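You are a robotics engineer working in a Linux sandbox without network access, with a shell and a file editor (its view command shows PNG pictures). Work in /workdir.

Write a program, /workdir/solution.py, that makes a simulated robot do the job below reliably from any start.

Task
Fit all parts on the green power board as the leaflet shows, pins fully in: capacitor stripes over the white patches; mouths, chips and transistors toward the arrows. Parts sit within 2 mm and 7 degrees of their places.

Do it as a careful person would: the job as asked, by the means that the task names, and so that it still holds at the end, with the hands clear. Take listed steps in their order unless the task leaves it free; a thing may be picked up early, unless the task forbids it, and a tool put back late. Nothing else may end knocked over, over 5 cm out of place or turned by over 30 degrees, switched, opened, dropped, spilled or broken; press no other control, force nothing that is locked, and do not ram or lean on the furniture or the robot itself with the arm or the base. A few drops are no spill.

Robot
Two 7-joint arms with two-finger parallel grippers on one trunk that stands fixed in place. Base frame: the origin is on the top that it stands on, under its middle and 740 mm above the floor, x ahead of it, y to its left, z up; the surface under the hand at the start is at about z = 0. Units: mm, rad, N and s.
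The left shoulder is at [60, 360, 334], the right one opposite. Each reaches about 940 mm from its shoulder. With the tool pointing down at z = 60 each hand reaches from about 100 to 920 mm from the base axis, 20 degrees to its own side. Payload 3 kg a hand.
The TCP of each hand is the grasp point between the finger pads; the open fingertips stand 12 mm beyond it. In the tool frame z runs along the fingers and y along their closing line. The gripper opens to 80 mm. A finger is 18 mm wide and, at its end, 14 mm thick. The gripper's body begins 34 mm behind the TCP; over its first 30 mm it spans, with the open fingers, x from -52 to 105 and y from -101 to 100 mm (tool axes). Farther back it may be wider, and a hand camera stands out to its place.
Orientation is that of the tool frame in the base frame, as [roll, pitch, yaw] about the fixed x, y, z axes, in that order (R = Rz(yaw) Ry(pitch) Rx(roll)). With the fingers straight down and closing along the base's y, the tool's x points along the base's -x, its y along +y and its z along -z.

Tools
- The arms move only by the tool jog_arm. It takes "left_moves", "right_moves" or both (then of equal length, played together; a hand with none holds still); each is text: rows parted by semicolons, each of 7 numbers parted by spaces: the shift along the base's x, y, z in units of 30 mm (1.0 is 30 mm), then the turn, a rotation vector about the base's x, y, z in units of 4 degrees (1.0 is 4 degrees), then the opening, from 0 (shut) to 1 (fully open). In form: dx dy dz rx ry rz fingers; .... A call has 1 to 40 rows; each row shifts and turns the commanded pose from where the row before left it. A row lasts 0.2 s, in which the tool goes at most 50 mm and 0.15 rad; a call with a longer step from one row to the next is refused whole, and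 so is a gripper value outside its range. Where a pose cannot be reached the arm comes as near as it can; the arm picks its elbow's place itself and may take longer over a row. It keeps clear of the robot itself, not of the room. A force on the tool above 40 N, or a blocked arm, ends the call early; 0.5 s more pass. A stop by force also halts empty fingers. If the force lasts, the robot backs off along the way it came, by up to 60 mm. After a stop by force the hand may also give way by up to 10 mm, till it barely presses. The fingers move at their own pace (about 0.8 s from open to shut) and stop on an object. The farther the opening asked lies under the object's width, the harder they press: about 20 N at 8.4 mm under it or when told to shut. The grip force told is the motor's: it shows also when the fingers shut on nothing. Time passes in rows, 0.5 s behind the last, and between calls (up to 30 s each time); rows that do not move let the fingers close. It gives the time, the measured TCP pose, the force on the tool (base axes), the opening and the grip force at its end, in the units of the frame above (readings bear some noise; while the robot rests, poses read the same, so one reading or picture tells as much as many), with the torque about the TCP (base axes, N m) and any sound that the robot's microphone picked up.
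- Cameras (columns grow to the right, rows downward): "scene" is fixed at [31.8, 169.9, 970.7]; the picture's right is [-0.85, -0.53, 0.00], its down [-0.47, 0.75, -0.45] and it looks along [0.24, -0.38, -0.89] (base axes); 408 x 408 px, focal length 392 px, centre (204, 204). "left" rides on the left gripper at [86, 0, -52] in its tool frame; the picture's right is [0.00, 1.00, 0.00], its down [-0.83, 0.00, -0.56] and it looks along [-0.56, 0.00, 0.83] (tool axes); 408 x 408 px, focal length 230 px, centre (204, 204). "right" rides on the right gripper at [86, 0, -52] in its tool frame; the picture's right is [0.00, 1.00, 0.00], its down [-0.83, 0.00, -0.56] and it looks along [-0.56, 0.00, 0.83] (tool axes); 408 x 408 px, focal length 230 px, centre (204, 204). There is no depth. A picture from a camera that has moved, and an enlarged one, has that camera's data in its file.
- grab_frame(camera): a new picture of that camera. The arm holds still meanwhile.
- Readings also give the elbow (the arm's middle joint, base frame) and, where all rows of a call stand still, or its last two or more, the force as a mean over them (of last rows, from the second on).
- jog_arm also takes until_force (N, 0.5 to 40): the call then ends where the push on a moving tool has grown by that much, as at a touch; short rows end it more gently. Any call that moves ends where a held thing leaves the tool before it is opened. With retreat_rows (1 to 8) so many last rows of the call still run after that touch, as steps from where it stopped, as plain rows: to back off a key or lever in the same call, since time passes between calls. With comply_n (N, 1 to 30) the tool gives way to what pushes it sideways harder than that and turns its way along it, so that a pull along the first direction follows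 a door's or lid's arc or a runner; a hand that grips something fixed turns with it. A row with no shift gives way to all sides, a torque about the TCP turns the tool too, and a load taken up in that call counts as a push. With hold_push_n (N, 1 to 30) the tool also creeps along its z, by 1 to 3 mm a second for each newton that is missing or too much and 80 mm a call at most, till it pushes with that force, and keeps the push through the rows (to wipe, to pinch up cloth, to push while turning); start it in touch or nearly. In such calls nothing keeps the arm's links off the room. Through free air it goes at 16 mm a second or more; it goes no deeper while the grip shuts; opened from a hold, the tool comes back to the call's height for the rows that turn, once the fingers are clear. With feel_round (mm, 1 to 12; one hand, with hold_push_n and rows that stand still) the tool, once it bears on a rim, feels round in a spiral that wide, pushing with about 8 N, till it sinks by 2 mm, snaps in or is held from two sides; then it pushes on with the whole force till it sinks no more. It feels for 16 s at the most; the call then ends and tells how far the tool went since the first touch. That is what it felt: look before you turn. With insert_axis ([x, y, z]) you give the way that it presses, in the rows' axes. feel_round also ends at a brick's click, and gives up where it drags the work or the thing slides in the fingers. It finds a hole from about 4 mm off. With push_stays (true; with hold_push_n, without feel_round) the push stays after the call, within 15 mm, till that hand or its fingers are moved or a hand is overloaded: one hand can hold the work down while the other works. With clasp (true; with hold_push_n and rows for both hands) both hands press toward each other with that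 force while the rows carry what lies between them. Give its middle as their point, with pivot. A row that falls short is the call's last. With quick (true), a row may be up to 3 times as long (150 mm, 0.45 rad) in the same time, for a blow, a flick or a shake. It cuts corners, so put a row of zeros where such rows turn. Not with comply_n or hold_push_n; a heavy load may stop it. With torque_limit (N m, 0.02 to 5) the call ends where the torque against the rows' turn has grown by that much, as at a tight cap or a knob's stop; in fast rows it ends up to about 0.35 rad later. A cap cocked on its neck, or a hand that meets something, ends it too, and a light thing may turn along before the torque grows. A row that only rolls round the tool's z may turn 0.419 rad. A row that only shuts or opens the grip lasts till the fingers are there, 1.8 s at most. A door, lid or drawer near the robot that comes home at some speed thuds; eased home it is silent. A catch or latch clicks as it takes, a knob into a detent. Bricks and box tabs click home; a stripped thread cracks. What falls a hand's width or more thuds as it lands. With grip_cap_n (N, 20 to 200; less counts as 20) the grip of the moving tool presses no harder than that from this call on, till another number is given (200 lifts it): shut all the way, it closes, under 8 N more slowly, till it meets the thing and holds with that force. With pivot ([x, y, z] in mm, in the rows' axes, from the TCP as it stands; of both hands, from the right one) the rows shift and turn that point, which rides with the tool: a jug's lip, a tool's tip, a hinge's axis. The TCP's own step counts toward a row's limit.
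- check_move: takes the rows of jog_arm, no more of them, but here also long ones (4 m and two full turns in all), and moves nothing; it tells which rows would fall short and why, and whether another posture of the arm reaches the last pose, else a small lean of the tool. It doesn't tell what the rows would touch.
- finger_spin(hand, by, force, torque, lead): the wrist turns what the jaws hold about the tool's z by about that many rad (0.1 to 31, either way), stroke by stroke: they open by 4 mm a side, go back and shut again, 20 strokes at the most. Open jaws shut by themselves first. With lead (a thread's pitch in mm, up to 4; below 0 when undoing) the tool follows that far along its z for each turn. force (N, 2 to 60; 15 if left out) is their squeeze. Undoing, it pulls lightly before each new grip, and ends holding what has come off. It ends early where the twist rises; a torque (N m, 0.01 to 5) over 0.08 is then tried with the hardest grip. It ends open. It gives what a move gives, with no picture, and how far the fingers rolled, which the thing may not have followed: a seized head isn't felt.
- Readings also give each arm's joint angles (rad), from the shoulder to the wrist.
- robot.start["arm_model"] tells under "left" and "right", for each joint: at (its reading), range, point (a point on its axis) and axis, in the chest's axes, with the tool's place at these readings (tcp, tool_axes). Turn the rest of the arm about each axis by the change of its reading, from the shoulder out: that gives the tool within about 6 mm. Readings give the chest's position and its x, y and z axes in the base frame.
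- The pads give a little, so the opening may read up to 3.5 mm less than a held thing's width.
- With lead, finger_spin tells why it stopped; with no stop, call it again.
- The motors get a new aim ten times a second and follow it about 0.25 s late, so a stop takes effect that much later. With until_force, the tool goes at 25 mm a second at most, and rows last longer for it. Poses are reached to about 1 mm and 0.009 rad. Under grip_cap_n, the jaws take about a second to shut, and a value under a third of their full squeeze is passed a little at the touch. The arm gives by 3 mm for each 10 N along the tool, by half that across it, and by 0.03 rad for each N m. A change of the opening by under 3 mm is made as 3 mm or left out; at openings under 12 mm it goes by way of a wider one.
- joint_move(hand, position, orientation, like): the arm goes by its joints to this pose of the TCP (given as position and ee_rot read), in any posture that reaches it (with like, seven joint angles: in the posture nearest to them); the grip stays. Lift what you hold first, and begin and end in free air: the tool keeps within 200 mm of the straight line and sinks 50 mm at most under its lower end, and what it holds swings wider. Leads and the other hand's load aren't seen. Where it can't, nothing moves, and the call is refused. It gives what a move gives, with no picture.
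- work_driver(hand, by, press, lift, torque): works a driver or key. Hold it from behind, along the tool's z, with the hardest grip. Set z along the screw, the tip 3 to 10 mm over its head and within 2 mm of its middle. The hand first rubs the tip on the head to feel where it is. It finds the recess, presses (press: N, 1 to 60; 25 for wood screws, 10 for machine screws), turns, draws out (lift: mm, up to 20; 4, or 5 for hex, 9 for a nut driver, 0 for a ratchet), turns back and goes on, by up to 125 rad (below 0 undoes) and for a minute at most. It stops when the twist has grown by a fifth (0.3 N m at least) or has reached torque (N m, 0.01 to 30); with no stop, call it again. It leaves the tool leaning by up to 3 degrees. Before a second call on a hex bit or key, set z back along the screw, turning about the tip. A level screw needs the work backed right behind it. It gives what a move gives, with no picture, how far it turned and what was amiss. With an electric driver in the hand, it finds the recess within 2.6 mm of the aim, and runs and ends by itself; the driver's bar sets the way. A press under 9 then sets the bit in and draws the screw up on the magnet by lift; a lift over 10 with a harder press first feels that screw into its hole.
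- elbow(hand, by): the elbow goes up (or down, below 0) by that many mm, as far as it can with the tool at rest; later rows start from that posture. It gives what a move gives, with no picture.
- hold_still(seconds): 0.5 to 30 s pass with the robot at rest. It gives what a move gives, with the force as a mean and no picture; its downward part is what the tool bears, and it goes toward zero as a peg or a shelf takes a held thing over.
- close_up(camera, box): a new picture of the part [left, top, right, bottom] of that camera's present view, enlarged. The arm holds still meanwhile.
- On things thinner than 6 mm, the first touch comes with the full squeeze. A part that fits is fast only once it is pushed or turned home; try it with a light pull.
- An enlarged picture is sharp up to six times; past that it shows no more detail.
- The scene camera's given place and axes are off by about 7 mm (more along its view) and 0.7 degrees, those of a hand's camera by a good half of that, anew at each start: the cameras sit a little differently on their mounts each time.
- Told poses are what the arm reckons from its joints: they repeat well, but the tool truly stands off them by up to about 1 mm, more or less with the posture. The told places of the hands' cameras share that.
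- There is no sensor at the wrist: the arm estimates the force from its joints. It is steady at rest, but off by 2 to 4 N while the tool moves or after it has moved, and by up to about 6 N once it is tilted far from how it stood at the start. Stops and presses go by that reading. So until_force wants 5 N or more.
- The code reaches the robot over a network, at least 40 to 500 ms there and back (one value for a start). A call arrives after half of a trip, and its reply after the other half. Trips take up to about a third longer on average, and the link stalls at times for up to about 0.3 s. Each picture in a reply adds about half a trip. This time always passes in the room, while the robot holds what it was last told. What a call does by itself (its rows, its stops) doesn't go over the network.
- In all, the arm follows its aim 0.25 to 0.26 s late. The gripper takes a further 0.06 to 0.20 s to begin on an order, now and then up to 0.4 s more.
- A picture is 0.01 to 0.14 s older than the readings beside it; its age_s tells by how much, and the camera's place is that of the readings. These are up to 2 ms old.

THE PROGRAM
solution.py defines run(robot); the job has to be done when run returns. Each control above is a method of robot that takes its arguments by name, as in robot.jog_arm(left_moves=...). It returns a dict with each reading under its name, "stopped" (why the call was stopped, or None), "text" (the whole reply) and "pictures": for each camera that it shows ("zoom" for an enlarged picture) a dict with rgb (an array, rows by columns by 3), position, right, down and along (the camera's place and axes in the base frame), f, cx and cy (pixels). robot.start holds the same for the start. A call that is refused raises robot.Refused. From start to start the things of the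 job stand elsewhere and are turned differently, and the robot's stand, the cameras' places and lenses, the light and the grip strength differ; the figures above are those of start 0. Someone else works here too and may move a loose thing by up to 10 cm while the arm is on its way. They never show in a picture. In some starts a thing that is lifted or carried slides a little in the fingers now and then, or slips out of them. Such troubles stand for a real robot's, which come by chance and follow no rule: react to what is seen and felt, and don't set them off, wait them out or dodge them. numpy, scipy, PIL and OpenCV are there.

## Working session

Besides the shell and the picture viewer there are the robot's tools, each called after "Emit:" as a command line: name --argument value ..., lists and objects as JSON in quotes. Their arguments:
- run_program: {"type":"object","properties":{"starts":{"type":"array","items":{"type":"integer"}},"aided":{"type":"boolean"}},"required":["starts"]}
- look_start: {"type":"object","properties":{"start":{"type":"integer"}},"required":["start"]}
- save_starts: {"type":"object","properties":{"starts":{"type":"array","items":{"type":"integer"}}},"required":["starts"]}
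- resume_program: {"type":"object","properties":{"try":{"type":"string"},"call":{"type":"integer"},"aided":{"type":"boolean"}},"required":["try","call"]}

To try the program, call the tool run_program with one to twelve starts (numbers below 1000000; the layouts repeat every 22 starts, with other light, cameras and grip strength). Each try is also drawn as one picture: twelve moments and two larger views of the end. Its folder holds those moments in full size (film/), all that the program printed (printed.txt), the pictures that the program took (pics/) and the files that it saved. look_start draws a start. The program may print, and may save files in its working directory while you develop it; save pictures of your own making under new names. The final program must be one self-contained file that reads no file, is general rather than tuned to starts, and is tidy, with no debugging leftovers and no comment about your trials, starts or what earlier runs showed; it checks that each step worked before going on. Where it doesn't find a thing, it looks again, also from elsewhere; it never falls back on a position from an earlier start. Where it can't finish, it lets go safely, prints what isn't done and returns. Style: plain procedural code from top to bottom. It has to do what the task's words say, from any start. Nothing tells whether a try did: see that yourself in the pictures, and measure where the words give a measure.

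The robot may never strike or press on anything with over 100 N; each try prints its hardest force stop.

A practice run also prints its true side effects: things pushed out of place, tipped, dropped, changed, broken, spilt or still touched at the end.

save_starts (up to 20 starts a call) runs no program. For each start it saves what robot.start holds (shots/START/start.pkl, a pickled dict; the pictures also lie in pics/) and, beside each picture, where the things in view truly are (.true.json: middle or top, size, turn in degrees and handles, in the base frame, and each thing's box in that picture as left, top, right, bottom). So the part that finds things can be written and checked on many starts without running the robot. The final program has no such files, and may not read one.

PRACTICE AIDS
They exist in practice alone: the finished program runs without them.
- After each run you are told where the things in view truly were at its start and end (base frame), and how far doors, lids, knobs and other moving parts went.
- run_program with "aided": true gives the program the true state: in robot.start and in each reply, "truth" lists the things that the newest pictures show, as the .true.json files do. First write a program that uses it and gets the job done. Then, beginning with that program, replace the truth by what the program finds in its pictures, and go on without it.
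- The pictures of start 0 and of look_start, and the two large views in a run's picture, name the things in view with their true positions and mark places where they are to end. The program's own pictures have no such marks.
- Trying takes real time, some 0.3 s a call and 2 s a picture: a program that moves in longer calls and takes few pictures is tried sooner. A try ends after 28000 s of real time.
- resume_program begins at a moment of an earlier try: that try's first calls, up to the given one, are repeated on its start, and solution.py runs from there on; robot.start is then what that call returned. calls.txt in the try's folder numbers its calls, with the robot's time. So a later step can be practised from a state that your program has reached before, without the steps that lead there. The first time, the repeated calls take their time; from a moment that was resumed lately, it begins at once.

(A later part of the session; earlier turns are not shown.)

```bash
cd /workdir; cat src/p0_head.py src/p2_arm.py; cat dev/dbg.py dev/full.py
```

```text
"""Fits the 19 parts of the power board, in the order of the leaflet.

Each part is found by fitting its 3-D model to pictures of the hand cameras. A part that lies on its
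side is taken by its foot and handed to the other hand, which holds it from the top. The held part
is measured with both cameras, set into its holes by touch, and looked at again.

Units are mm and degrees; poses are 4 x 4 matrices. A part's frame has its origin in the middle of
its underside, z up, and its front (stripe, mouths, chips, transistor) toward -y. The board's frame
has x along the rows of holes and y toward the leaflet.
"""
import itertools

import cv2
import numpy as np
from scipy import ndimage
from scipy.optimize import least_squares
from scipy.spatial import ConvexHull
from scipy.spatial.transform import Rotation

HANDS = ("left", "right")
OTHER = {"left": "right", "right": "left"}
S = {}  # the state of this run: the robot, its last reading, and all that has been seen so far


# ---------------------------------------------------------------- poses

def shift(x, y, z):
    T = np.eye(4)
    T[:3, 3] = x, y, z
    return T


def twist(vector, offset=(0, 0, 0)):
    """The pose with this rotation vector (rad) and this offset."""
    T = shift(*offset)
    T[:3, :3] = cv2.Rodrigues(np.asarray(vector, float))[0]
    return T


def turn(axis, degrees):
    return twist(np.eye(3)["xyz".index(axis)] * np.radians(degrees))


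def inverse(T):
    out = np.eye(4)
    out[:3, :3] = T[:3, :3].T
    out[:3, 3] = -T[:3, :3].T @ T[:3, 3]
    return out


def carry(T, points):
    return np.asarray(points, float) @ T[:3, :3].T + T[:3, 3]


def placed(T, point):
    """The pose with the orientation of T and its origin at the point."""
    out = T.copy()
    out[:3, 3] = point
    return out


def unit(v):
    return v / np.maximum(np.linalg.norm(v, axis=-1, keepdims=True), 1e-9)


def difference(A, B):
    """Shift and rotation vector (rad), in base axes, that lead from pose A to pose B."""
    return np.r_[B[:3, 3] - A[:3, 3], Rotation.from_matrix(B[:3, :3] @ A[:3, :3].T).as_rotvec()]


def apart(A, B):
    """Distance and angle between two poses."""
    d = difference(A, B)
    return np.linalg.norm(d[:3]), np.degrees(np.linalg.norm(d[3:]))


def angle(a, b):
    return np.degrees(np.arccos(np.clip(np.dot(a, b), -1, 1)))


DOWN = turn("y", 180)


# ---------------------------------------------------------------- the arms

def read_arm_model():
    start = S["robot"].start
    chest = shift(*start["chest position"])
    chest[:3, :3] = np.array(start["chest axes"]).T
    S["arms"] = {}
    for hand in HANDS:
        m = start["arm_model"][hand]
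        tool = shift(*m["tcp"])
        tool[:3, :3] = Rotation.from_matrix(np.array(m["tool_axes"]).T).as_matrix()
        S["arms"][hand] = dict(at=np.array(m["at"]), range=np.array(m["range"]), tool=chest @ tool,
                               point=carry(chest, m["point"]), axis=unit(np.array(m["axis"]) @ chest[:3, :3].T))


def forward(hand, q):
    """Tool pose at these joint angles, and a point and the axis of each joint."""
    m = S["arms"][hand]
    R, p = np.eye(3), np.zeros(3)
    points, axes = np.empty((7, 3)), np.empty((7, 3))
    for i, step in enumerate(Rotation.from_rotvec(m["axis"] * (q - m["at"])[:, None]).as_matrix()):
        points[i], axes[i] = R @ m["point"][i] + p, R @ m["axis"][i]
        R = R @ step
        p = points[i] - R @ m["point"][i]
    T = shift(*p)
    T[:3, :3] = R
    return T @ m["tool"], points, axes


def posture(hand, T, near=None):
    """Joint angles for a tool pose, with the elbow up and some way from the joints' ends, or None."""
    m = S["arms"][hand]
    low, high = m["range"][:, 0] + JOINT_MARGIN, m["range"][:, 1] - JOINT_MARGIN
    wrist = T[:3, 3] - 207 * T[:3, 2] - m["point"][0]
    if not 150 < np.linalg.norm(wrist) < 800:
        return None
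    if near is None:
        q, n = np.array([np.arctan2(wrist[1], wrist[0]) * m["axis"][0, 2], 0.2, 0, 2.0, 0, 1.0, 0]), 6
        q[6] = difference(forward(hand, q)[0], T)[3:] @ forward(hand, q)[2][6]
    else:
        q, n = np.array(near, float), 7
        low, high = np.minimum(low, q - 0.01), np.maximum(high, q + 0.01)
    for _ in range(40):
        now, points, axes = forward(hand, q)
        error = difference(now, T) / [300, 300, 300, 1, 1, 1]
        if np.abs(error).max() < 0.001:
            q[6] = (q[6] - low[6]) % (2 * np.pi) + low[6]
            return q if q[6] < high[6] + 0.001 else None
        J = np.r_[np.cross(axes, now[:3, 3] - points).T / 300, axes.T]
        J[:, :n] *= ((q > low) & (q < high) | (J.T @ error * (low + high - 2 * q) > 0))[:n]
        back = J.T @ np.linalg.inv(J @ J.T + 0.001 * np.eye(6))
        step = back @ error + (np.eye(7) - back @ J)[:, 2] * -q[2] * min(0.5, 5 * np.abs(error).max())
        q += step / max(1, 2 * np.abs(step).max())
        q[:n] = np.clip(q, low, high)[:n]
    return None


def command(name, **arguments):
    """Calls the robot, keeps its reading, and notes where a part has left the fingers."""
    before = {hand: tool(hand)[:3, 3] for hand in HANDS}
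    reply = getattr(S["robot"], name)(**arguments)
    if "left_position" in reply:
        S["reading"] = reply
        for hand in HANDS:
            if S["held"][hand] and gap(hand) < 0.6:
                S["held"][hand], S["lost at"] = None, [tool(hand)[:3, 3], before[hand]]
    return reply


def tool(hand):
    T = shift(*S["reading"][hand + "_position"])
    T[:3, :3] = Rotation.from_euler("xyz", S["reading"][hand + "_ee_rot"]).as_matrix()
    return T


def joints(hand):
    return np.array(S["reading"][hand + "_joint angles"])


def gap(hand):
    return S["reading"][hand + "_finger_gap"]


def row(move, opening):
    """A row of jog_arm for a shift and rotation vector."""
    return " ".join("%.5f" % x for x in (*move[:3] / 30, *np.degrees(move[3:]) / 4, min(opening / 80, 1)))


def rows_through(hand, poses, step):
    """Rows of jog_arm that lead from the commanded pose through these poses."""
    rows, last = [], S["aim"][hand]
    for T in poses:
        d = difference(last, T)
        n = int(np.ceil(max(np.linalg.norm(d[:3]) / step, np.linalg.norm(d[3:]) / 0.14, 1e-6)))
        rows += [row(d / n, S["opening"][hand])] * n
        last = T
    return rows


def follow(hand, poses, step=42.0, **options):
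    """Moves through the poses; tells whether the hand got to the last without a stop."""
    rows = rows_through(hand, poses, step)
    for i in range(0, len(rows), 40):
        reply = command("jog_arm", **{hand + "_moves": ";".join(rows[i:i + 40])}, **options)
        if reply["stopped"]:
            S["aim"][hand] = tool(hand)
            return False
    S["aim"][hand] = poses[-1]
    distance, turned = apart(tool(hand), poses[-1])
    if distance > 5 or turned > 2:
        S["aim"][hand] = tool(hand)
        return False
    return True

import time as _t, pickle as _pk, collections as _co, traceback as _tb, re as _re, zlib as _z
np.set_printoptions(precision=2,suppress=True,linewidth=160)
_T=_co.defaultdict(lambda:[0,0.]); _LOG=open('log.txt','w'); _PF=open('pics.pkl','wb'); _EF=open('ev.pkl','wb'); _D=[0]; _NP=[0]; _CNT=_co.Counter()
_NAMES={'blue relay':'relay','yellow film capacitor':'film capacitor','large transformer':'transformer','red control card':'control card'}
def log(*a): print('%4d %4.0f'%(S.get('calls',0),S['reading']['t']),' '*_D[0],*a,file=_LOG,flush=True)
_command=command
class Cap(BaseException): pass
_T0=_t.time(); CAP=85*60
def command(name,**k):
    if _t.time()-_T0>CAP: raise Cap()
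    t=_t.time(); held=dict(S['held'])
    try: r=_command(name,**k); S['calls']=S.get('calls',0)+1
    except S['robot'].Refused as e:
        log('REFUSED',name,k.get('hand'),np.round(k.get('position',0)),str(e)[:70]); raise
    finally: _T[name][0]+=1; _T[name][1]+=_t.time()-t
    if r.get('truth') is not None: S['truth']=r['truth']
    if r.get('stopped') and 'as much as was asked' not in r['stopped']:
        log('STOP',name,S.get('tag'),r['stopped'][:110],tool('left')[:3,3].round(),tool('right')[:3,3].round()); _CNT['STOP']+=1
    if held!=S['held']: log('LOST',S.get('tag'),held,S['lost at'][0].round()); _CNT['LOST']+=1
    m=_re.search(r'[^.\n]*(thud|sound|click|crack)[^.\n]*',r.get('text',''))
    if m: log('SOUND',m.group(0)[:120]); _CNT['SOUND']+=1
    return r
_photograph=photograph
def photograph(hand,target,radius):
    v=_photograph(hand,target,radius); v['n']=_NP[0]; _NP[0]+=1
    d={k:x for k,x in v.items() if k not in('bare','pads')}
    _pk.dump(dict(d,rgb=cv2.imencode('.png',v['rgb'].round().astype(np.uint8))[1],truth=S.get('truth'),target=np.array(target),tag=S.get('tag'),call=S['calls'],joints={h:joints(h) for h in HANDS},tools={h:tool(h) for h in HANDS},gaps={h:gap(h) for h in HANDS},fitted=list(S['fitted'])),_PF); _PF.flush(); return v
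def _slim(x):
    if isinstance(x,dict): return {k:_slim(v) for k,v in x.items() if k not in('rgb','bare','pads')}
    if isinstance(x,(list,tuple)): return [_slim(v) for v in x[:6]]
    return x
def _true(kind,p):
    c=[(np.linalg.norm(np.array(x['centre'])[:2]-p[:2]),i) for i,x in enumerate(S.get('truth') or []) if _NAMES.get(x['name'],x['name'])==kind and 'centre' in x]
    return (min(c)[0],S['truth'][min(c)[1]]) if c else (None,None)
def _say(x):
    if isinstance(x,dict) and 'score' in x:
        return '<%s %s t%.0f s%.0f c%.2f e%.2f p%.2f>'%(x['kind'][:7],' '.join('%.0f'%v for v in middle_of(x)),angle(x['pose'][:3,2],[0,0,1]),x['score'],x['colours'],x['edges'],x.get('pins',0))
    if isinstance(x,dict) and 'width' in x: return '{%s %s w%.0f%s c%.1f %s sl%.0f cl%.0f}'%(x.get('hand')[0],x.get('use','B')+'R'*bool(x.get('rough')),x['width'],'+%.0f'%(x['opening']-x['width']) if 'opening' in x else '',x['cost'],' '.join('%.1f'%v for v in x['pose'][:3,3]),angle(x['pose'][:3,2],[0,0,-1]),np.degrees(np.arctan2(-x['pose'][0,1],x['pose'][1,1])))
    if isinstance(x,dict) and 'camera' in x: return 'pic%d'%x['n']
    if isinstance(x,np.ndarray): return '('+' '.join('%.0f'%v for v in (x[:3,3] if x.shape==(4,4) else x.ravel()))+')'
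    if isinstance(x,(list,tuple)): return '['+' '.join(_say(v) for v in x[:3])+']' if len(x)<5 and not(x and isinstance(x[0],dict) and 'score' in x[0]) else '[%d %s]'%(len(x),_say(x[0]))
    return str(x)
def _wrap(name,args=(),tag=False,only=None,extra=None):
    f=globals()[name]
    def g(*a,**k):
        old=S.get('tag'); t=_t.process_time(); c=S.get('calls',0); n=_NP[0]
        if tag: S['tag']=name
        _D[0]+=1
        try: r=f(*a,**k)
        finally: _D[0]-=1; S['tag']=old
        if only is None or only(r):
            _CNT[name]+=1
            log(name,*[_say(a[i]) for i in args],'->',_say(r),extra(a,r) if extra else '','p%d-%d'%(n,_NP[0]-1) if _NP[0]>n else '','cpu%.0f'%(_t.process_time()-t) if _t.process_time()-t>8 else '')
            _pk.dump((name,_slim(a),_slim(r),c,S.get('calls',0),list(S['fitted']),n,_NP[0]),_EF); _EF.flush()
        return r
    globals()[name]=g
def _vs(f):
    d,x=_true(f['kind'],middle_of(f))
    return '' if d is None else 'T:d%.0f dz%.0f t%d'%(d,carry(f['pose'],MODELS[f['kind']]['middle']-[0,0,2.2])[2]-x['centre'][2],x.get('tilt',-1))
_gaps=lambda a,r:'g%.1f/%.1f N%.0f'%(gap('left'),gap('right'),max(S['reading'][h+'_grip_force'] for h in HANDS))
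_wrap('examine',(0,),True,extra=lambda a,r:_vs(r[0][0]) if r else _vs(a[0]))
_wrap('look_again',(),True,extra=lambda a,r:_vs(r or a[1][0]))
for _n,_a in (('take_hold',()),('pry',()),('hand_over',()),('inspect',())): _wrap(_n,_a,True,extra=_gaps)
_wrap('foam_follows',(),True,extra=lambda a,r:'F%s'%np.round(S['reading'][a[0]+'_wrist_force']).astype(int)); _wrap('foam_shift')
for _n,_a in (('survey',()),('scan',(0,)),('scan_board',()),('drag',(1,)),('shift_bin',(0,1)),('put_down',()),('set_in',(2,)),('sight_place',()),('peck',()),('calibrate',(0,)),('has_slipped',())): _wrap(_n,_a,True)
for _n,_a in (('make_room',(0,)),('clear_narrows',()),('move_away',(0,)),('measure_held',(2,)),('own_fit',()),('seating_grips',(0,)),('sits',(0,1))): _wrap(_n,_a)
_wrap('choose_grip',(),only=lambda r:_D[0]<2 and S.get('tag')!='put_down')
for _n,_a in (('travel',(0,1)),('meet',(0,)),('meeting',()),('rest_spot',()),('seatable',()),('look',(0,)),('park',(0,)),('convincing',())): _wrap(_n,_a,only=lambda r,_n=_n:(r is None or r is False or r is np.False_) and _n!='convincing')
_follow=follow
def follow(hand,poses,step=42.,**o):
    r=_follow(hand,poses,step,**o)
    if S.get('tag') in('drag','pry','shift_bin') or not r: log('follow',hand[0],r,'M%.2f'%np.linalg.norm(S['reading'][hand+'_moment']),o.get('until_force',''),'off',difference(poses[-1],tool(hand))[:3].round(1),'F',S['reading'][hand+'_wrist_force'],'' if r or S['reading']['stopped'] else ' '.join(_re.findall(r'[^.\n]*(?:short|would meet|reach)[^.\n]*',S['reading']['text']))[58:150])
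    return r
def _verdict(n):
    kind=PLACES[n][0]; P=S['board']@place_pose(n); d,x=_true(kind,P[:3,3])
    if d is None or d>20: return None,'?'
    m=180 if kind in EITHER_WAY else 360; e=(x['yaw']-np.degrees(np.arctan2(P[1,0],P[0,0]))+m/2)%m-m/2
    return d<3 and abs(e)<7 and x['tilt']<5 and x['foot_top_z'][0]<19.5,'d%.1f y%.0f t%d z%d'%(d,e,x['tilt'],x['foot_top_z'][0])
_confirm=confirm
def confirm(n,hand=None):
    S['tag']='confirm'; r=_confirm(n,hand); S['tag']=None; ok,text=_verdict(n); log('CONFIRM',n,r,'truth',ok,text)
    if ok is not None and ok!=r: _CNT['wrong verdict %d'%n]+=1
    return r if not TRUST_TRUTH or not S.get('truth') else (r or ok is not False) if ok is not False or r else False
def checkpoint():
    keep={k:v for k,v in S.items() if k not in('robot','reading','heights','furniture','truth')}
    open('cp%d.pkl'%S['calls'],'wb').write(_z.compress(_pk.dumps(keep),1))
_locate=locate
def locate(kind):
    checkpoint(); log('--- locate',kind); return _locate(kind)
_fit_part=fit_part
def fit_part(n):
    t=S['reading']['t']; c=_CNT.copy(); log('=====',n,PLACES[n][0]); r=_fit_part(n); d=_CNT-c
    log('RESULT',n,r,'%.0fs'%(S['reading']['t']-t),' '.join('%s%d'%(k,d[k]) for k,lim in(('examine',1),('pry',0),('drag',0),('shift_bin',0),('make_room',0),('put_down',0),('inspect',1),('peck',1),('survey',0),('LOST',0),('STOP',0),('travel',0)) if d[k]>lim)); return r
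def restore(robot,path):
    S.update(_pk.loads(_z.decompress(open(path,'rb').read()))); S.update(robot=robot,reading=robot.start); f,c=S['foam'],S['clutter']
    map_furniture(S['leaflet'],5); S.update(foam=f,clutter=c); map_heights()
TRUST_TRUTH=True
_safely=safely
def safely(step,*a):
    def g(*a):
        try: return step(*a)
        except Exception: log('EXC',_tb.format_exc()); _CNT['EXC']+=1; raise
    return _safely(g,*a)
TRUST_TRUTH=False
_wrap('check_board',(),True); _wrap('strike_off',(0,))
_run=run
def run(robot):
    import glob
    try:
        if robot.start['t']>1:
            restore(robot,glob.glob('/workdir/runs/%s/cp%d.pkl'%RESUME)[0])
            for n in NUMBERS or missing():
                if n not in S['fitted']: fit_part(n)
            if not NUMBERS: check_board()
            clear_hands()
        else: _run(robot)
    except Cap: log('CAP'); print('cap')
    except Exception: log(_tb.format_exc()); print(_tb.format_exc()[-500:])
    checkpoint(); log('END',missing(),dict(_CNT)); print('missing',missing(),'cpu',round(_t.process_time()))
NUMBERS=[]
```

```bash
cd /workdir; cat src/p3_world.py; cat src/p6_survey.py
```

```text
# ---------------------------------------------------------------- keeping clear of things

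def box_skin(box, spacing):
    """Points on the faces of a box."""
    axes = [np.linspace(box[i], box[i + 1], int(np.ceil((box[i + 1] - box[i]) / spacing)) + 1) for i in (0, 2, 4)]
    points = np.stack(np.meshgrid(*axes, indexing="ij"), -1).reshape(-1, 3)
    return points[((points == box[0::2]) | (points == box[1::2])).any(1)]


FINGER_SKIN = np.vstack([box_skin(b, 4.6) for b in FINGER])
PALM_SKIN = np.vstack([box_skin(np.add(b, [-2, 2, -2, 2, -1, 1]), 12) for b in PALM])
BALL = unit(np.array([p for p in itertools.product((-1, 0, 1), repeat=3) if any(p)], float))


def finger_skin(opening):
    one = FINGER_SKIN + [0, opening / 2, 0]
    return np.vstack([one, one * [1, -1, 1]])


def finger_boxes(least, most):
    """The boxes that both fingers sweep between two openings."""
    one = np.array(FINGER) + [0, 0, least / 2, most / 2, 0, 0]
    return np.vstack([one, one[:, [0, 1, 3, 2, 4, 5]] * [1, 1, -1, -1, 1, 1]])


def place_pose(number):
    _, x, y, degrees = PLACES[number]
    return shift(x, y, BOARD_TOP) @ turn("z", degrees)


def map_cells(points):
    cells = np.rint(carry(inverse(S["board"]), points)[..., :2] - MAP_CORNER).astype(int)
    return np.clip(cells[..., 0], 0, MAP_SIZE[0] - 1), np.clip(cells[..., 1], 0, MAP_SIZE[1] - 1)


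def bin_pose(index):
    x, y, degrees, _ = BINS[index]
    return shift(x + np.sign(x) * S["bins aside"][index], y, 0) @ turn("z", degrees)


def map_furniture(leaflet, doubt):
    """Heights of the bench and of what stands on it for good, on a 1 mm grid."""
    H = np.zeros(MAP_SIZE, np.float32)
    x0, y0 = MAP_CORNER
    cells = np.stack([*np.mgrid[x0:x0 + MAP_SIZE[0], y0:y0 + MAP_SIZE[1]], H], -1)
    for pose, margin in ((leaflet, doubt), NEXT_LEAFLET):
        x, y, _ = np.moveaxis(carry(inverse(pose), cells), 2, 0)
        ramp = np.clip((y + 1 + margin / 2) * np.tan(np.radians(LEAFLET[2])), 0, LEAFLET[1])
        np.maximum(H, ramp * (np.abs(x) < LEAFLET[0] + margin), out=H)
    for left, right, near, far, height in FURNITURE:
        H[left - x0:right - x0 + 1, near - y0:far - y0 + 1] = height
    for index, (*box, height) in itertools.product((0, 1), BIN):
        corners = carry(shift(-x0, -y0, 0) @ bin_pose(index), [(a, b, 0) for a in box[:2] for b in box[2:]])
        cv2.fillConvexPoly(H, cv2.convexHull(np.rint(corners[:, 1::-1]).astype(np.int32)), height)
    for hand, (outline, height) in itertools.product(HANDS, FOOT):
        i, j = map_cells(S["arms"][hand]["point"][0] + [(x, y * side, 0) for x, y in outline for side in (1, -1)])
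        cv2.fillConvexPoly(H, cv2.convexHull(np.c_[j, i].astype(np.int32)), height)
    feet = [(*MAST, 2000)] + [(*S["arms"][hand]["point"][0, :2], 75, 140) for hand in HANDS]
    for x, y, radius, height in feet:
        i, j = map_cells([x, y, 0])
        cv2.circle(H, (int(j), int(i)), radius, height, -1)
    unseen = S.get("furniture", 1) > 0  # what hasn't been seen bare counts as covered
    S["clutter"] = (np.where(unseen, TALLEST, S.get("clutter", 0)) * (H == 0)).astype(np.uint8)
    S["furniture"], S["foam"] = H, S.get("foam", np.zeros(MAP_SIZE, np.uint8))
    map_heights()


def grown(H, radius):
    size = 2 * radius + 1
    shape = cv2.MORPH_ELLIPSE if radius < 10 else cv2.MORPH_RECT
    return cv2.dilate(H, cv2.getStructuringElement(shape, (size, size)))


def draw_part(H, kind, pose):
    for solid in MODELS[kind]["solids"]:
        corners = carry(pose, solid)
        i, j = map_cells(corners)
        i0, j0 = i.min(), j.min()
        patch = H[i0:i.max() + 1, j0:j.max() + 1]
        outline = cv2.convexHull(np.c_[j - j0, i - i0].astype(np.int32))
        np.maximum(patch, cv2.fillConvexPoly(np.zeros_like(patch), outline, float(corners[:, 2].max())), out=patch)


def map_heights():
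    """Brings the height maps up to date: as they are, and grown by some safety margins."""
    known = np.zeros(MAP_SIZE, np.float32)
    for fit in S["seen"]:
        draw_part(known, fit["kind"], shift(0, 0, 4) @ fit["pose"])
    known, ground = grown(known, 10), FOAM_TOP * S["foam"]
    fixed = np.maximum(S["furniture"], ground)
    for number in S["fitted"]:
        draw_part(fixed, PLACES[number][0], S["board"] @ place_pose(number))
    H = np.maximum(fixed, np.where((S["clutter"] >= CLUTTER) & (known > 0), known, ground + S["clutter"]))
    S["heights"] = {radius: grown(H, radius) for radius in (0, 1, 3, 6, 20)}
    S["heights"]["fixed"] = grown(fixed, 2)


def headroom(points, margin):
    """How far the lowest of these points is over whatever lies within the margin around it."""
    return (points[..., 2] - (S["heights"][margin][map_cells(points)] if "heights" in S else 195)).min(-1)


def hand_room(T, opening, margin):
    """How far the hand is over what lies under it, with this margin round the fingers."""
    return min(headroom(carry(T, finger_skin(opening)), margin),
               headroom(carry(T, PALM_SKIN), margin if margin == "fixed" else 3))


def ball_room(middles):
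    """How far the hand's balls, at these places, are from where the robot stops them before the foot of either arm."""
    balls = middles[..., None, :] - [S["arms"][hand]["point"][0] * [1, 1, 0] for hand in HANDS]
    foot = np.linalg.norm(balls - [3, 0, 80], axis=-1) - 90
    column = np.linalg.norm(balls - np.clip(balls, [0, 0, 120], [0, 0, 334]), axis=-1) - 47
    return (np.minimum(foot, column) - HAND_BALLS[:, 3:]).min((-2, -1))


def foot_room(T):
    return ball_room(carry(T, HAND_BALLS[:, :3]))


def arm_balls(T, points, axes):
    """The arm as a chain of balls, in the order of ARM_RADII."""
    shoulder, elbow, wrist = points[1], points[3], points[5]
    return np.array([shoulder - [0, 0, 250], shoulder - [0, 0, 165], shoulder - [0, 0, 80],
                     shoulder - 70 * axes[1], shoulder + 70 * axes[1], *np.linspace(shoulder, points[2], 4)[:3],
                     elbow - 55 * axes[3], elbow + 55 * axes[3], *np.linspace(elbow, wrist, 5)[1:4],
                     wrist - 45 * axes[5], wrist + 45 * axes[5],
                     *carry(T, [(0, 0, -215), (0, 0, -140), (0, -65, -70), (0, 0, -70), (0, 65, -70), (90, 0, -65), (0, 0, -15)])])


def ball_gaps(one, two):
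    return np.linalg.norm(one[:, None] - two, axis=2) - ARM_RADII[:, None] - ARM_RADII


def arm_room(hand, q, other=None):
    """The arm's least distance from its own foot and, at the given joint angles, the other arm; -1 if it meets the room."""
    T, points, axes = forward(hand, q)
    middles = arm_balls(T, points, axes)
    if headroom((middles[8:17, None] + ARM_RADII[8:17, None, None] * BALL).reshape(-1, 3), 6) < 5:
        return -1
    room = min(ball_gaps(middles, middles)[13:, :6].min(), foot_room(T) - 1)
    return room if other is None else min(room, ball_gaps(middles, arm_balls(*forward(OTHER[hand], other))).min())


def hand_is_clear(hand, T, margin):
    """Whether the hand, with room for a part if it holds one, keeps this margin."""
    skin = [PALM_SKIN[::2], finger_skin(S["opening"][hand])[::5]]
    if S["held"][hand]:
        skin.append(BALL * 26 + [0, 0, 14])
    return headroom(carry(T, np.vstack(skin)), margin) > margin


def strain(hand, q):
    """A cost for a posture: 0 where the arm is at ease."""
    ends = S["arms"][hand]["range"]
    room = np.minimum(q - ends[:, 0], ends[:, 1] - q)
    return 4 * np.maximum(0.3 - room, 0).sum() + 2 * max(1.3 - q[3], 0) + 2 * max(abs(q[2]) - 0.3, 0)


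def effort(hand, poses, other=TUCKED):
    """What the worst of these poses costs the arm, or None if it does not get to all of them."""
    if min(map(foot_room, poses)) < ARM_MARGIN:
        return None
    q, worst = None, 0
    for T in poses:
        q, last = posture(hand, T, q), q
        if q is None or abs(q[2]) > 1.6 or last is not None and np.abs(q - last).max() > 1:
            return None
        room = arm_room(hand, q, other)
        if room < ARM_MARGIN:
            return None
        worst = max(worst, strain(hand, q) + max(45 - room, 0) / 20)
    return worst


# ---------------------------------------------------------------- getting about

def back(T, distance):
    return T @ shift(0, 0, -distance)


def line(A, B, spacing=15):
    """Poses on the straight way from A to B."""
    d = difference(A, B)
    n = int(max(np.linalg.norm(d[:3]), 150 * np.linalg.norm(d[3:])) / spacing) + 1
    return [placed(twist(d[3:] * k) @ A, A[:3, 3] + d[:3] * k) for k in np.arange(1, n + 1) / n]


def swing_is_clear(hand, start, end, least):
    """Whether the arm can go straight from one set of joint angles to the other, keeping this much room."""
    way = np.linspace(start, end, int(np.abs((end - start) * [1, 1, 1, 1, 0.7, 0.7, 0.5]).max() / 0.05) + 2)
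    return (all(hand_is_clear(hand, forward(hand, q)[0], 20) for q in (*way[::-5], *way))
            and all(arm_room(hand, q, joints(OTHER[hand])) > least for q in (*way[::-6], *way[1::2])))


def route(hand, start, end):
    """Postures through which the arm can swing from one to the other, or None."""
    least = np.clip(min(arm_room(hand, q, joints(OTHER[hand])) for q in (start, end)) - 3, 0, 30)
    if swing_is_clear(hand, start, end, least):
        return [end]
    chance, trees, ends = np.random.default_rng(0), ([[start]], [[end]]), S["arms"][hand]["range"]
    for attempt in range(150):
        via = start + (end - start) * (0.5 + (chance.random(7) - 0.5) * min(attempt / 10, 1))
        via[1:6] += (TUCKED - via)[1:6] * chance.random() * min(0.15 + attempt / 20, 1)
        via[[1, 3, 5]] += chance.normal(0, 1, 3) * min(attempt / 80, 0.5)
        via = np.clip(via, ends[:, 0] + 0.15, ends[:, 1] - 0.15)
        if max(arm_balls(*forward(hand, via))[:, 2]) > 800 or not swing_is_clear(hand, via, via, least):
            continue
        ways = [next((way for way in tree if swing_is_clear(hand, way[-1], via, least)), None) for tree in trees]
        if all(ways):
            return ways[0][1:] + [via] + ways[1][::-1]
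        for tree, way in zip(trees, ways):
            if way and len(tree) < 5 and attempt > 15:
                tree.append(way + [via])
    return None


def hops(hand, start, end):
    """Postures on the straight way between which the tool neither sags nor bulges much."""
    spots = np.array([forward(hand, q)[0][:3, 3] for q in np.linspace(start, end, 9)])
    bulge = np.linalg.norm(spots - np.linspace(spots[0], spots[-1], 9), axis=1).max()
    if bulge < 140 and spots[:, 2].min() > spots[[0, -1], 2].min() - 30 and np.abs(end - start).max() < 2.6:
        return [end]
    return hops(hand, start, (start + end) / 2) + hops(hand, (start + end) / 2, end)


def swing(hand, end):
    """Moves the joints to these angles; tells whether the arm got there."""
    for q in hops(hand, joints(hand), end):
        T = forward(hand, q)[0]
        try:
            reply = command("joint_move", hand=hand, position=T[:3, 3].tolist(), like=q.tolist(),
                            orientation=Rotation.from_matrix(T[:3, :3]).as_euler("xyz").tolist())
            arrived = not reply["stopped"] and apart(tool(hand), T)[0] < 5
            S["aim"][hand] = T if arrived else tool(hand)
        except S["robot"].Refused:
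            steps = np.linspace(joints(hand), q, int(np.abs(q - joints(hand)).max() / 0.08) + 2)[1:]
            arrived = follow(hand, [forward(hand, between)[0] for between in steps])
        if not arrived or np.abs(joints(hand) - q).max() > 0.7:
            return False
    return True


def gateways(hand, T, q):
    """Poses in free air from which the hand can come straight to this one, with their postures, the best first."""
    opening, found = S["opening"][hand], []
    least_room, least_foot = min(hand_room(T, opening, 1), 1) - 1, min(foot_room(T), ARM_MARGIN + 1) - 1
    ways = [(0, 0, 1), -T[:3, 2]] + [(x, y, 0.6) for x, y in arc(0.8, start=0, step=45, end=315)]
    for distance, (index, way) in itertools.product((0, 30, 60, 100, 150, 220), enumerate(ways)):
        gate = shift(*np.multiply(way, distance)) @ T
        if index and not distance or any(distance == d for _, d, _, _ in found) and index > 1:
            continue
        if not (hand_is_clear(hand, shift(0, 0, -15) @ gate, 20)
                and all(foot_room(P) > least_foot and hand_room(P, opening, 1) > least_room for P in line(T, gate))):
            continue
        angles = posture(hand, gate, q) if distance else q
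        room = -1 if angles is None or np.abs(angles - q).max() > 1 else arm_room(hand, angles, joints(OTHER[hand]))
        if room > ARM_MARGIN:
            found.append((distance + 40 * (index > 1) + 8 * max(28 - room, 0), distance, gate, angles))
        if sum(cost < distance + 1 for cost, *_ in found) > 2:
            break
    return [(gate, angles) for _, _, gate, angles in sorted(found, key=lambda item: item[0])]


def travel(hand, T, goal=None):
    """Takes the hand through free air to a pose; tells whether it got there."""
    goal, held = posture(hand, T) if goal is None else goal, S["held"][hand]
    if goal is None or arm_room(hand, goal, joints(OTHER[hand])) < ARM_MARGIN:
        return False
    if np.abs(goal - joints(hand)).max() < 0.5 and all(hand_is_clear(hand, P, 6) for P in line(S["aim"][hand], T)):
        if follow(hand, [T]):
            return True
    entries = gateways(hand, T, goal)
    for rank in (0, 1, 2):
        exits = gateways(hand, S["aim"][hand], joints(hand)) or [(S["aim"][hand], joints(hand))]
        if not entries or S["held"][hand] != held:
            break
        (way_out, first), (way_in, last) = exits[min(rank, len(exits) - 1)], entries[min(rank, len(entries) - 1)]
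        way = route(hand, first, last)
        if way and apart(way_out, S["aim"][hand])[0] > 1:
            way = follow(hand, [way_out], step=30) and way
            if way and np.abs(joints(hand) - first).max() > 0.15:
                way = route(hand, joints(hand), last)
        if way and all(swing(hand, q) for q in way):
            return apart(way_in, T)[0] < 1 or follow(hand, [T], step=30)
    return False


def park(hand):
    """Folds the arm over its own shoulder, out of the other one's way."""
    T = forward(hand, TUCKED)[0]
    if apart(S["aim"][hand], T)[0] < 1 or travel(hand, T, TUCKED):
        return True
    toward = T[:3, 3] + [170, 0, -100] - tool(hand)[:3, 3]
    follow(hand, [shift(0, 0, 50) @ tool(hand), shift(*unit(toward) * 80 + [0, 0, 50]) @ tool(hand)], step=15, until_force=15)
    return travel(hand, T, TUCKED)


def work_with(hand):
    if not park(OTHER[hand]) and park(hand):
        park(OTHER[hand])
    S["working"] = hand

# ---------------------------------------------------------------- looking for the loose parts

SURVEY = [(-390, -160), (-390, 150), (-130, 150), (-130, -160), (130, -160), (130, 150), (390, 150), (390, -160)]
FARTHER = [(-620, -160), (-620, 150), (-280, 300), (0, 0), (280, 300), (500, 0), (280, -330), (0, -300), (-280, -330)]
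FROM_ABOVE = [(400, 90), (400, 70), (330, 60)]  # distances and elevations of the camera
FROM_ASIDE = [(340, 65), (340, 55), (300, 90)]
FROM_NEAR = [(230, 90), (230, 75), (320, 90), (320, 70), (230, 60), (400, 60)]


def pixel_grid(view):
    return np.stack(np.meshgrid(*[np.arange(len(view["rgb"]))] * 2), -1)


def open_bench(view):
    """The pixels of a picture in which neither furniture nor the hand's own fingers hide the bench."""
    pixels, fingers = pixel_grid(view), np.zeros(view["bare"].shape, np.uint8)
    for side in (1, -1):
        boxes = [(-13, 13, -3, 21, -15, 15), (-16, 16, 5, 55, -40, -15)]
        corners = np.vstack([block("black", b[0:2], b[2:4], b[4:6])[1] for b in boxes]) + [0, view["gap"] / 2, 0]
        outline = np.rint(project(view, carry(view["tool"], corners * [1, side, 1]))).astype(np.int32)
        cv2.fillConvexPoly(fingers, cv2.convexHull(outline), 1)
    hidden = [S["furniture"][map_cells(on_level(view, pixels, z))] > z for z in (10, 20, 45, 75, 100, 128, 180)]
    return ~np.any(hidden, axis=0) & (fingers == 0)


def things_in(view):
    """The pixels that show neither mat nor foam, without specks, seams and the holes in the foam."""
    scale = view["f"] / view["camera"][2, 3]
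    mask = cv2.morphologyEx((view["bare"] < 0.3).astype(np.uint8), cv2.MORPH_CLOSE, disc(0.7 * scale))
    return cv2.morphologyEx(mask, cv2.MORPH_OPEN, disc(2.8 * scale))


def silhouette(fit, view, margin):
    """The pixels of a fitted part, and those within a margin of it."""
    outline = np.rint(project(view, carry(fit["pose"], MODELS[fit["kind"]]["corners"]))).astype(np.int32)
    own = cv2.fillConvexPoly(np.zeros(view["bare"].shape, np.uint8), cv2.convexHull(outline), 1)
    return cv2.dilate(own, disc(margin * view["f"] / view["camera"][2, 3])) > 0


def surroundings(fit, view):
    """The shares of bare bench, and of the part's own colour, just round a fit."""
    around = silhouette(fit, view, 4) & ~silhouette(fit, view, 2)
    if not around.any():
        return 0, 1
    bare = view["bare"][around]
    return bare.mean(), (likeness(view["rgb"][around], MARKS[fit["kind"]][0][0]) * (1 - bare)).mean()


def stands_out(fit, view):
    """Whether a fit is a thing of its own, and not just a corner of something bigger of its colour."""
    return surroundings(fit, view)[1] < 0.4


def note_bench(view, without=None):
    """Enters in the maps where a picture shows foam and loose things, leaving out the part of one fit."""
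    things, usable = things_in(view), open_bench(view).astype(np.uint8)
    i, j = map_cells(on_level(view, [(0, 0), (0, 407), (407, 0), (407, 407)], 0))
    i, j = np.meshgrid(np.arange(i.min(), i.max() + 1), np.arange(j.min(), j.max() + 1), indexing="ij")
    cells = np.stack([i + MAP_CORNER[0], j + MAP_CORNER[1], np.full_like(i, FOAM_TOP)], -1)
    pixels = project(view, carry(S["board"], cells))
    seen = sample(usable, pixels, cv2.BORDER_CONSTANT) > 0
    known = seen & (sample(view["pads"] | (1 - things), pixels) > 0)
    S["foam"][i[known], j[known]] = sample(view["pads"], pixels)[known]
    if without:
        things[silhouette(without, view, 3)] = 0
    S["clutter"][i[seen], j[seen]] = CLUTTER * sample(things, pixels)[seen]
    underside = carry(without["pose"], MODELS[without["kind"]]["corners"])[:, 2].min() if without else 0
    if underside > FOAM_TOP + 3:  # what the part lies on is no higher than that
        near = np.linalg.norm((carry(S["board"], cells) - middle_of(without))[..., :2], axis=2) < 40
        S["clutter"][i[near], j[near]] = np.minimum(S["clutter"][i[near], j[near]], int(underside))


def rough_fit(kind, view, spot, reach):
    tries = [refine(kind, set_down(kind, T, view["camera"][:3, 3]), [view], (3, 2), trust=ON_BENCH)
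             for _, T in match_templates(kind, view, spot, reach, RESTING)[:2]]
    return max(tries, key=lambda f: f["score"])


def spot_parts(view, kinds):
    """Rough fits of all parts of these kinds that a picture from far above may show."""
    scale = view["f"] / view["camera"][2, 3]
    things = things_in(view)
    things[cv2.dilate(cv2.morphologyEx(things, cv2.MORPH_OPEN, disc(24 * scale)), disc(scale)) > 0] = 0
    things *= open_bench(view)
    fits = []
    for kind in kinds:
        spots = []
        for where, least in [(likeness(view["rgb"], paint), least) for paint, least in MARKS[kind]] + [(view["pads"], 100)]:
            painted = (where * things).astype(np.float32)
            density, area = cv2.GaussianBlur(painted, (0, 0), 7 * scale), cv2.boxFilter(painted, -1, (int(40 * scale),) * 2) * 1600
            peaks = (area > least) & (density > least / 700) & (density == cv2.dilate(density, disc(11 * scale)))
            for spot in on_level(view, np.argwhere(peaks)[:, ::-1], 12):
                if all(np.linalg.norm(spot - other) > 10 for other in spots):
                    spots.append(spot)
        fits += [rough_fit(kind, view, spot, 14) for spot in spots]
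    return [f for f in fits if f["colours"] > 0.1 and stands_out(f, view)]


def middle_of(fit):
    return carry(fit["pose"], MODELS[fit["kind"]]["middle"])


def lies_near(fit, spot, distance):
    return np.linalg.norm((middle_of(fit) - spot)[:2]) < distance


def is_loose(fit):
    """Whether a fit is not just one of the parts that are in the board already."""
    return not any(lies_near(fit, (S["board"] @ place_pose(n))[:3, 3], 11) for n in S["fitted"])


def is_buried(fit):
    """Whether a fit lies deep within a piece of furniture, where no part can be."""
    return S["furniture"][map_cells(middle_of(fit))] > middle_of(fit)[2] + 40


def quality(fit):
    return fit["colours"] + 2 * fit["edges"]


def sort_out(fits):
    """The fits, the best first, with a mark on those whose place a better one explains."""
    kept = []
    for fit in sorted(fits, key=lambda f: -f["score"]):
        near = [other for other in kept if lies_near(other, middle_of(fit), 14)]
        if all(other["kind"] != fit["kind"] for other in near):
            kept.append(dict(fit, rival=bool(near)))
    return sorted(kept, key=lambda f: f["rival"] - quality(f))


def convincing(fit):
    return fit["colours"] > 0.05 and fit["edges"] > 0.25


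def take_stock(view, kinds):
    """Notes what a picture from above shows: foam, things in the way, and parts of these kinds."""
    note_bench(view)
    S["seen"] = sort_out(S["seen"] + spot_parts(view, kinds))
    map_heights()


def scan(target, kinds, stands):
    """Looks over a stretch of the bench for parts of these kinds."""
    view = look(target * [1, 1, 0], 190, stands)
    if view:
        take_stock(view, kinds)


def scan_board(kind):
    """Looks for a part that has fallen on the board."""
    view = look(S["board"][:3, 3], 150, FROM_ASIDE[::-1])
    spots = carry(S["board"], [(x, y, BOARD_TOP + 8) for x in range(-120, 121, 30) for y in range(-60, 61, 30)])
    fits = [rough_fit(kind, view, spot, 18) for spot in spots] if view else []
    S["seen"] = sort_out(S["seen"] + sort_out([f for f in fits if is_loose(f) and convincing(f)])[:2])


def survey(kinds, spots, stands):
    for x, y in spots:
        scan(carry(S["board"], [x, y, 0]), kinds, stands)


def examine(candidate, wary=True):
    """A close look at a part that was seen from afar: its likeliest fits and the picture, or None if it is not there."""
    kind, spot = candidate["kind"], middle_of(candidate)
    S["seen"] = [fit for fit in S["seen"] if fit is not candidate]
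    view = look(spot, 80, FROM_NEAR)
    for reach in (16, 60) if view else ():
        fits = recognise(kind, view, spot, reach)
        if np.linalg.norm(middle_of(fits[0]) - spot) > 12:
            fits = sorted(fits + recognise(kind, view, middle_of(fits[0]), 12), key=merit, reverse=True)[:4]
        if not (convincing(fits[0]) and quality(fits[0]) > 0.9 and is_loose(fits[0]) and stands_out(fits[0], view)):
            continue
        if is_buried(fits[0]) or wary and surroundings(fits[0], view)[0] < 0.78 and fits[0]["edges"] + fits[0]["pins"] / 2 < 0.62:
            continue
        there = middle_of(fits[0])
        rivals = [recognise(other, view, there, 14)[0]
                  for other in {f["kind"] for f in S["seen"] if lies_near(f, there, 14)} - {kind}]
        if all(rival["score"] < fits[0]["score"] or not lies_near(rival, there, 12) for rival in rivals):
            aside = surroundings(fits[0], view)[0] < 0.4 and look(there, 60, [(200, 55), (260, 55), (260, 45)])
            if aside:
                fits[0] = best_height(fits[0], [view, dict(aside, slack=np.eye(3))])
            S["seen"] = [f for f in S["seen"] if not lies_near(f, there, 12)]
            note_bench(view, fits[0])
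            map_heights()
            return fits, view
    return None


def locate(kind):
    """Finds a loose part of this kind, looking farther and farther afield."""
    lost = S.pop("lost at", [])
    if lost:
        for spot in np.linspace(*lost, 1 + int(np.linalg.norm((lost[0] - lost[1])[:2]) / 150)):
            scan(spot, [kind], FROM_ASIDE[::-1])
        scan_board(kind)
    for stage in range(7):
        missed = []
        while candidate := next((fit for fit in S["seen"] if fit["kind"] == kind), None):
            if found := examine(candidate, stage < 3):
                return found
            missed.append(middle_of(candidate))
        if stage == 0 and missed:
            scan(missed[0], [kind], FROM_ASIDE[::-1])
        elif stage == 2:
            scan_board(kind)
        elif 0 < stage < 6:
            survey([kind], FARTHER if stage in (3, 5) else SURVEY, FROM_ABOVE if stage < 4 else FROM_ASIDE)
    return None
```

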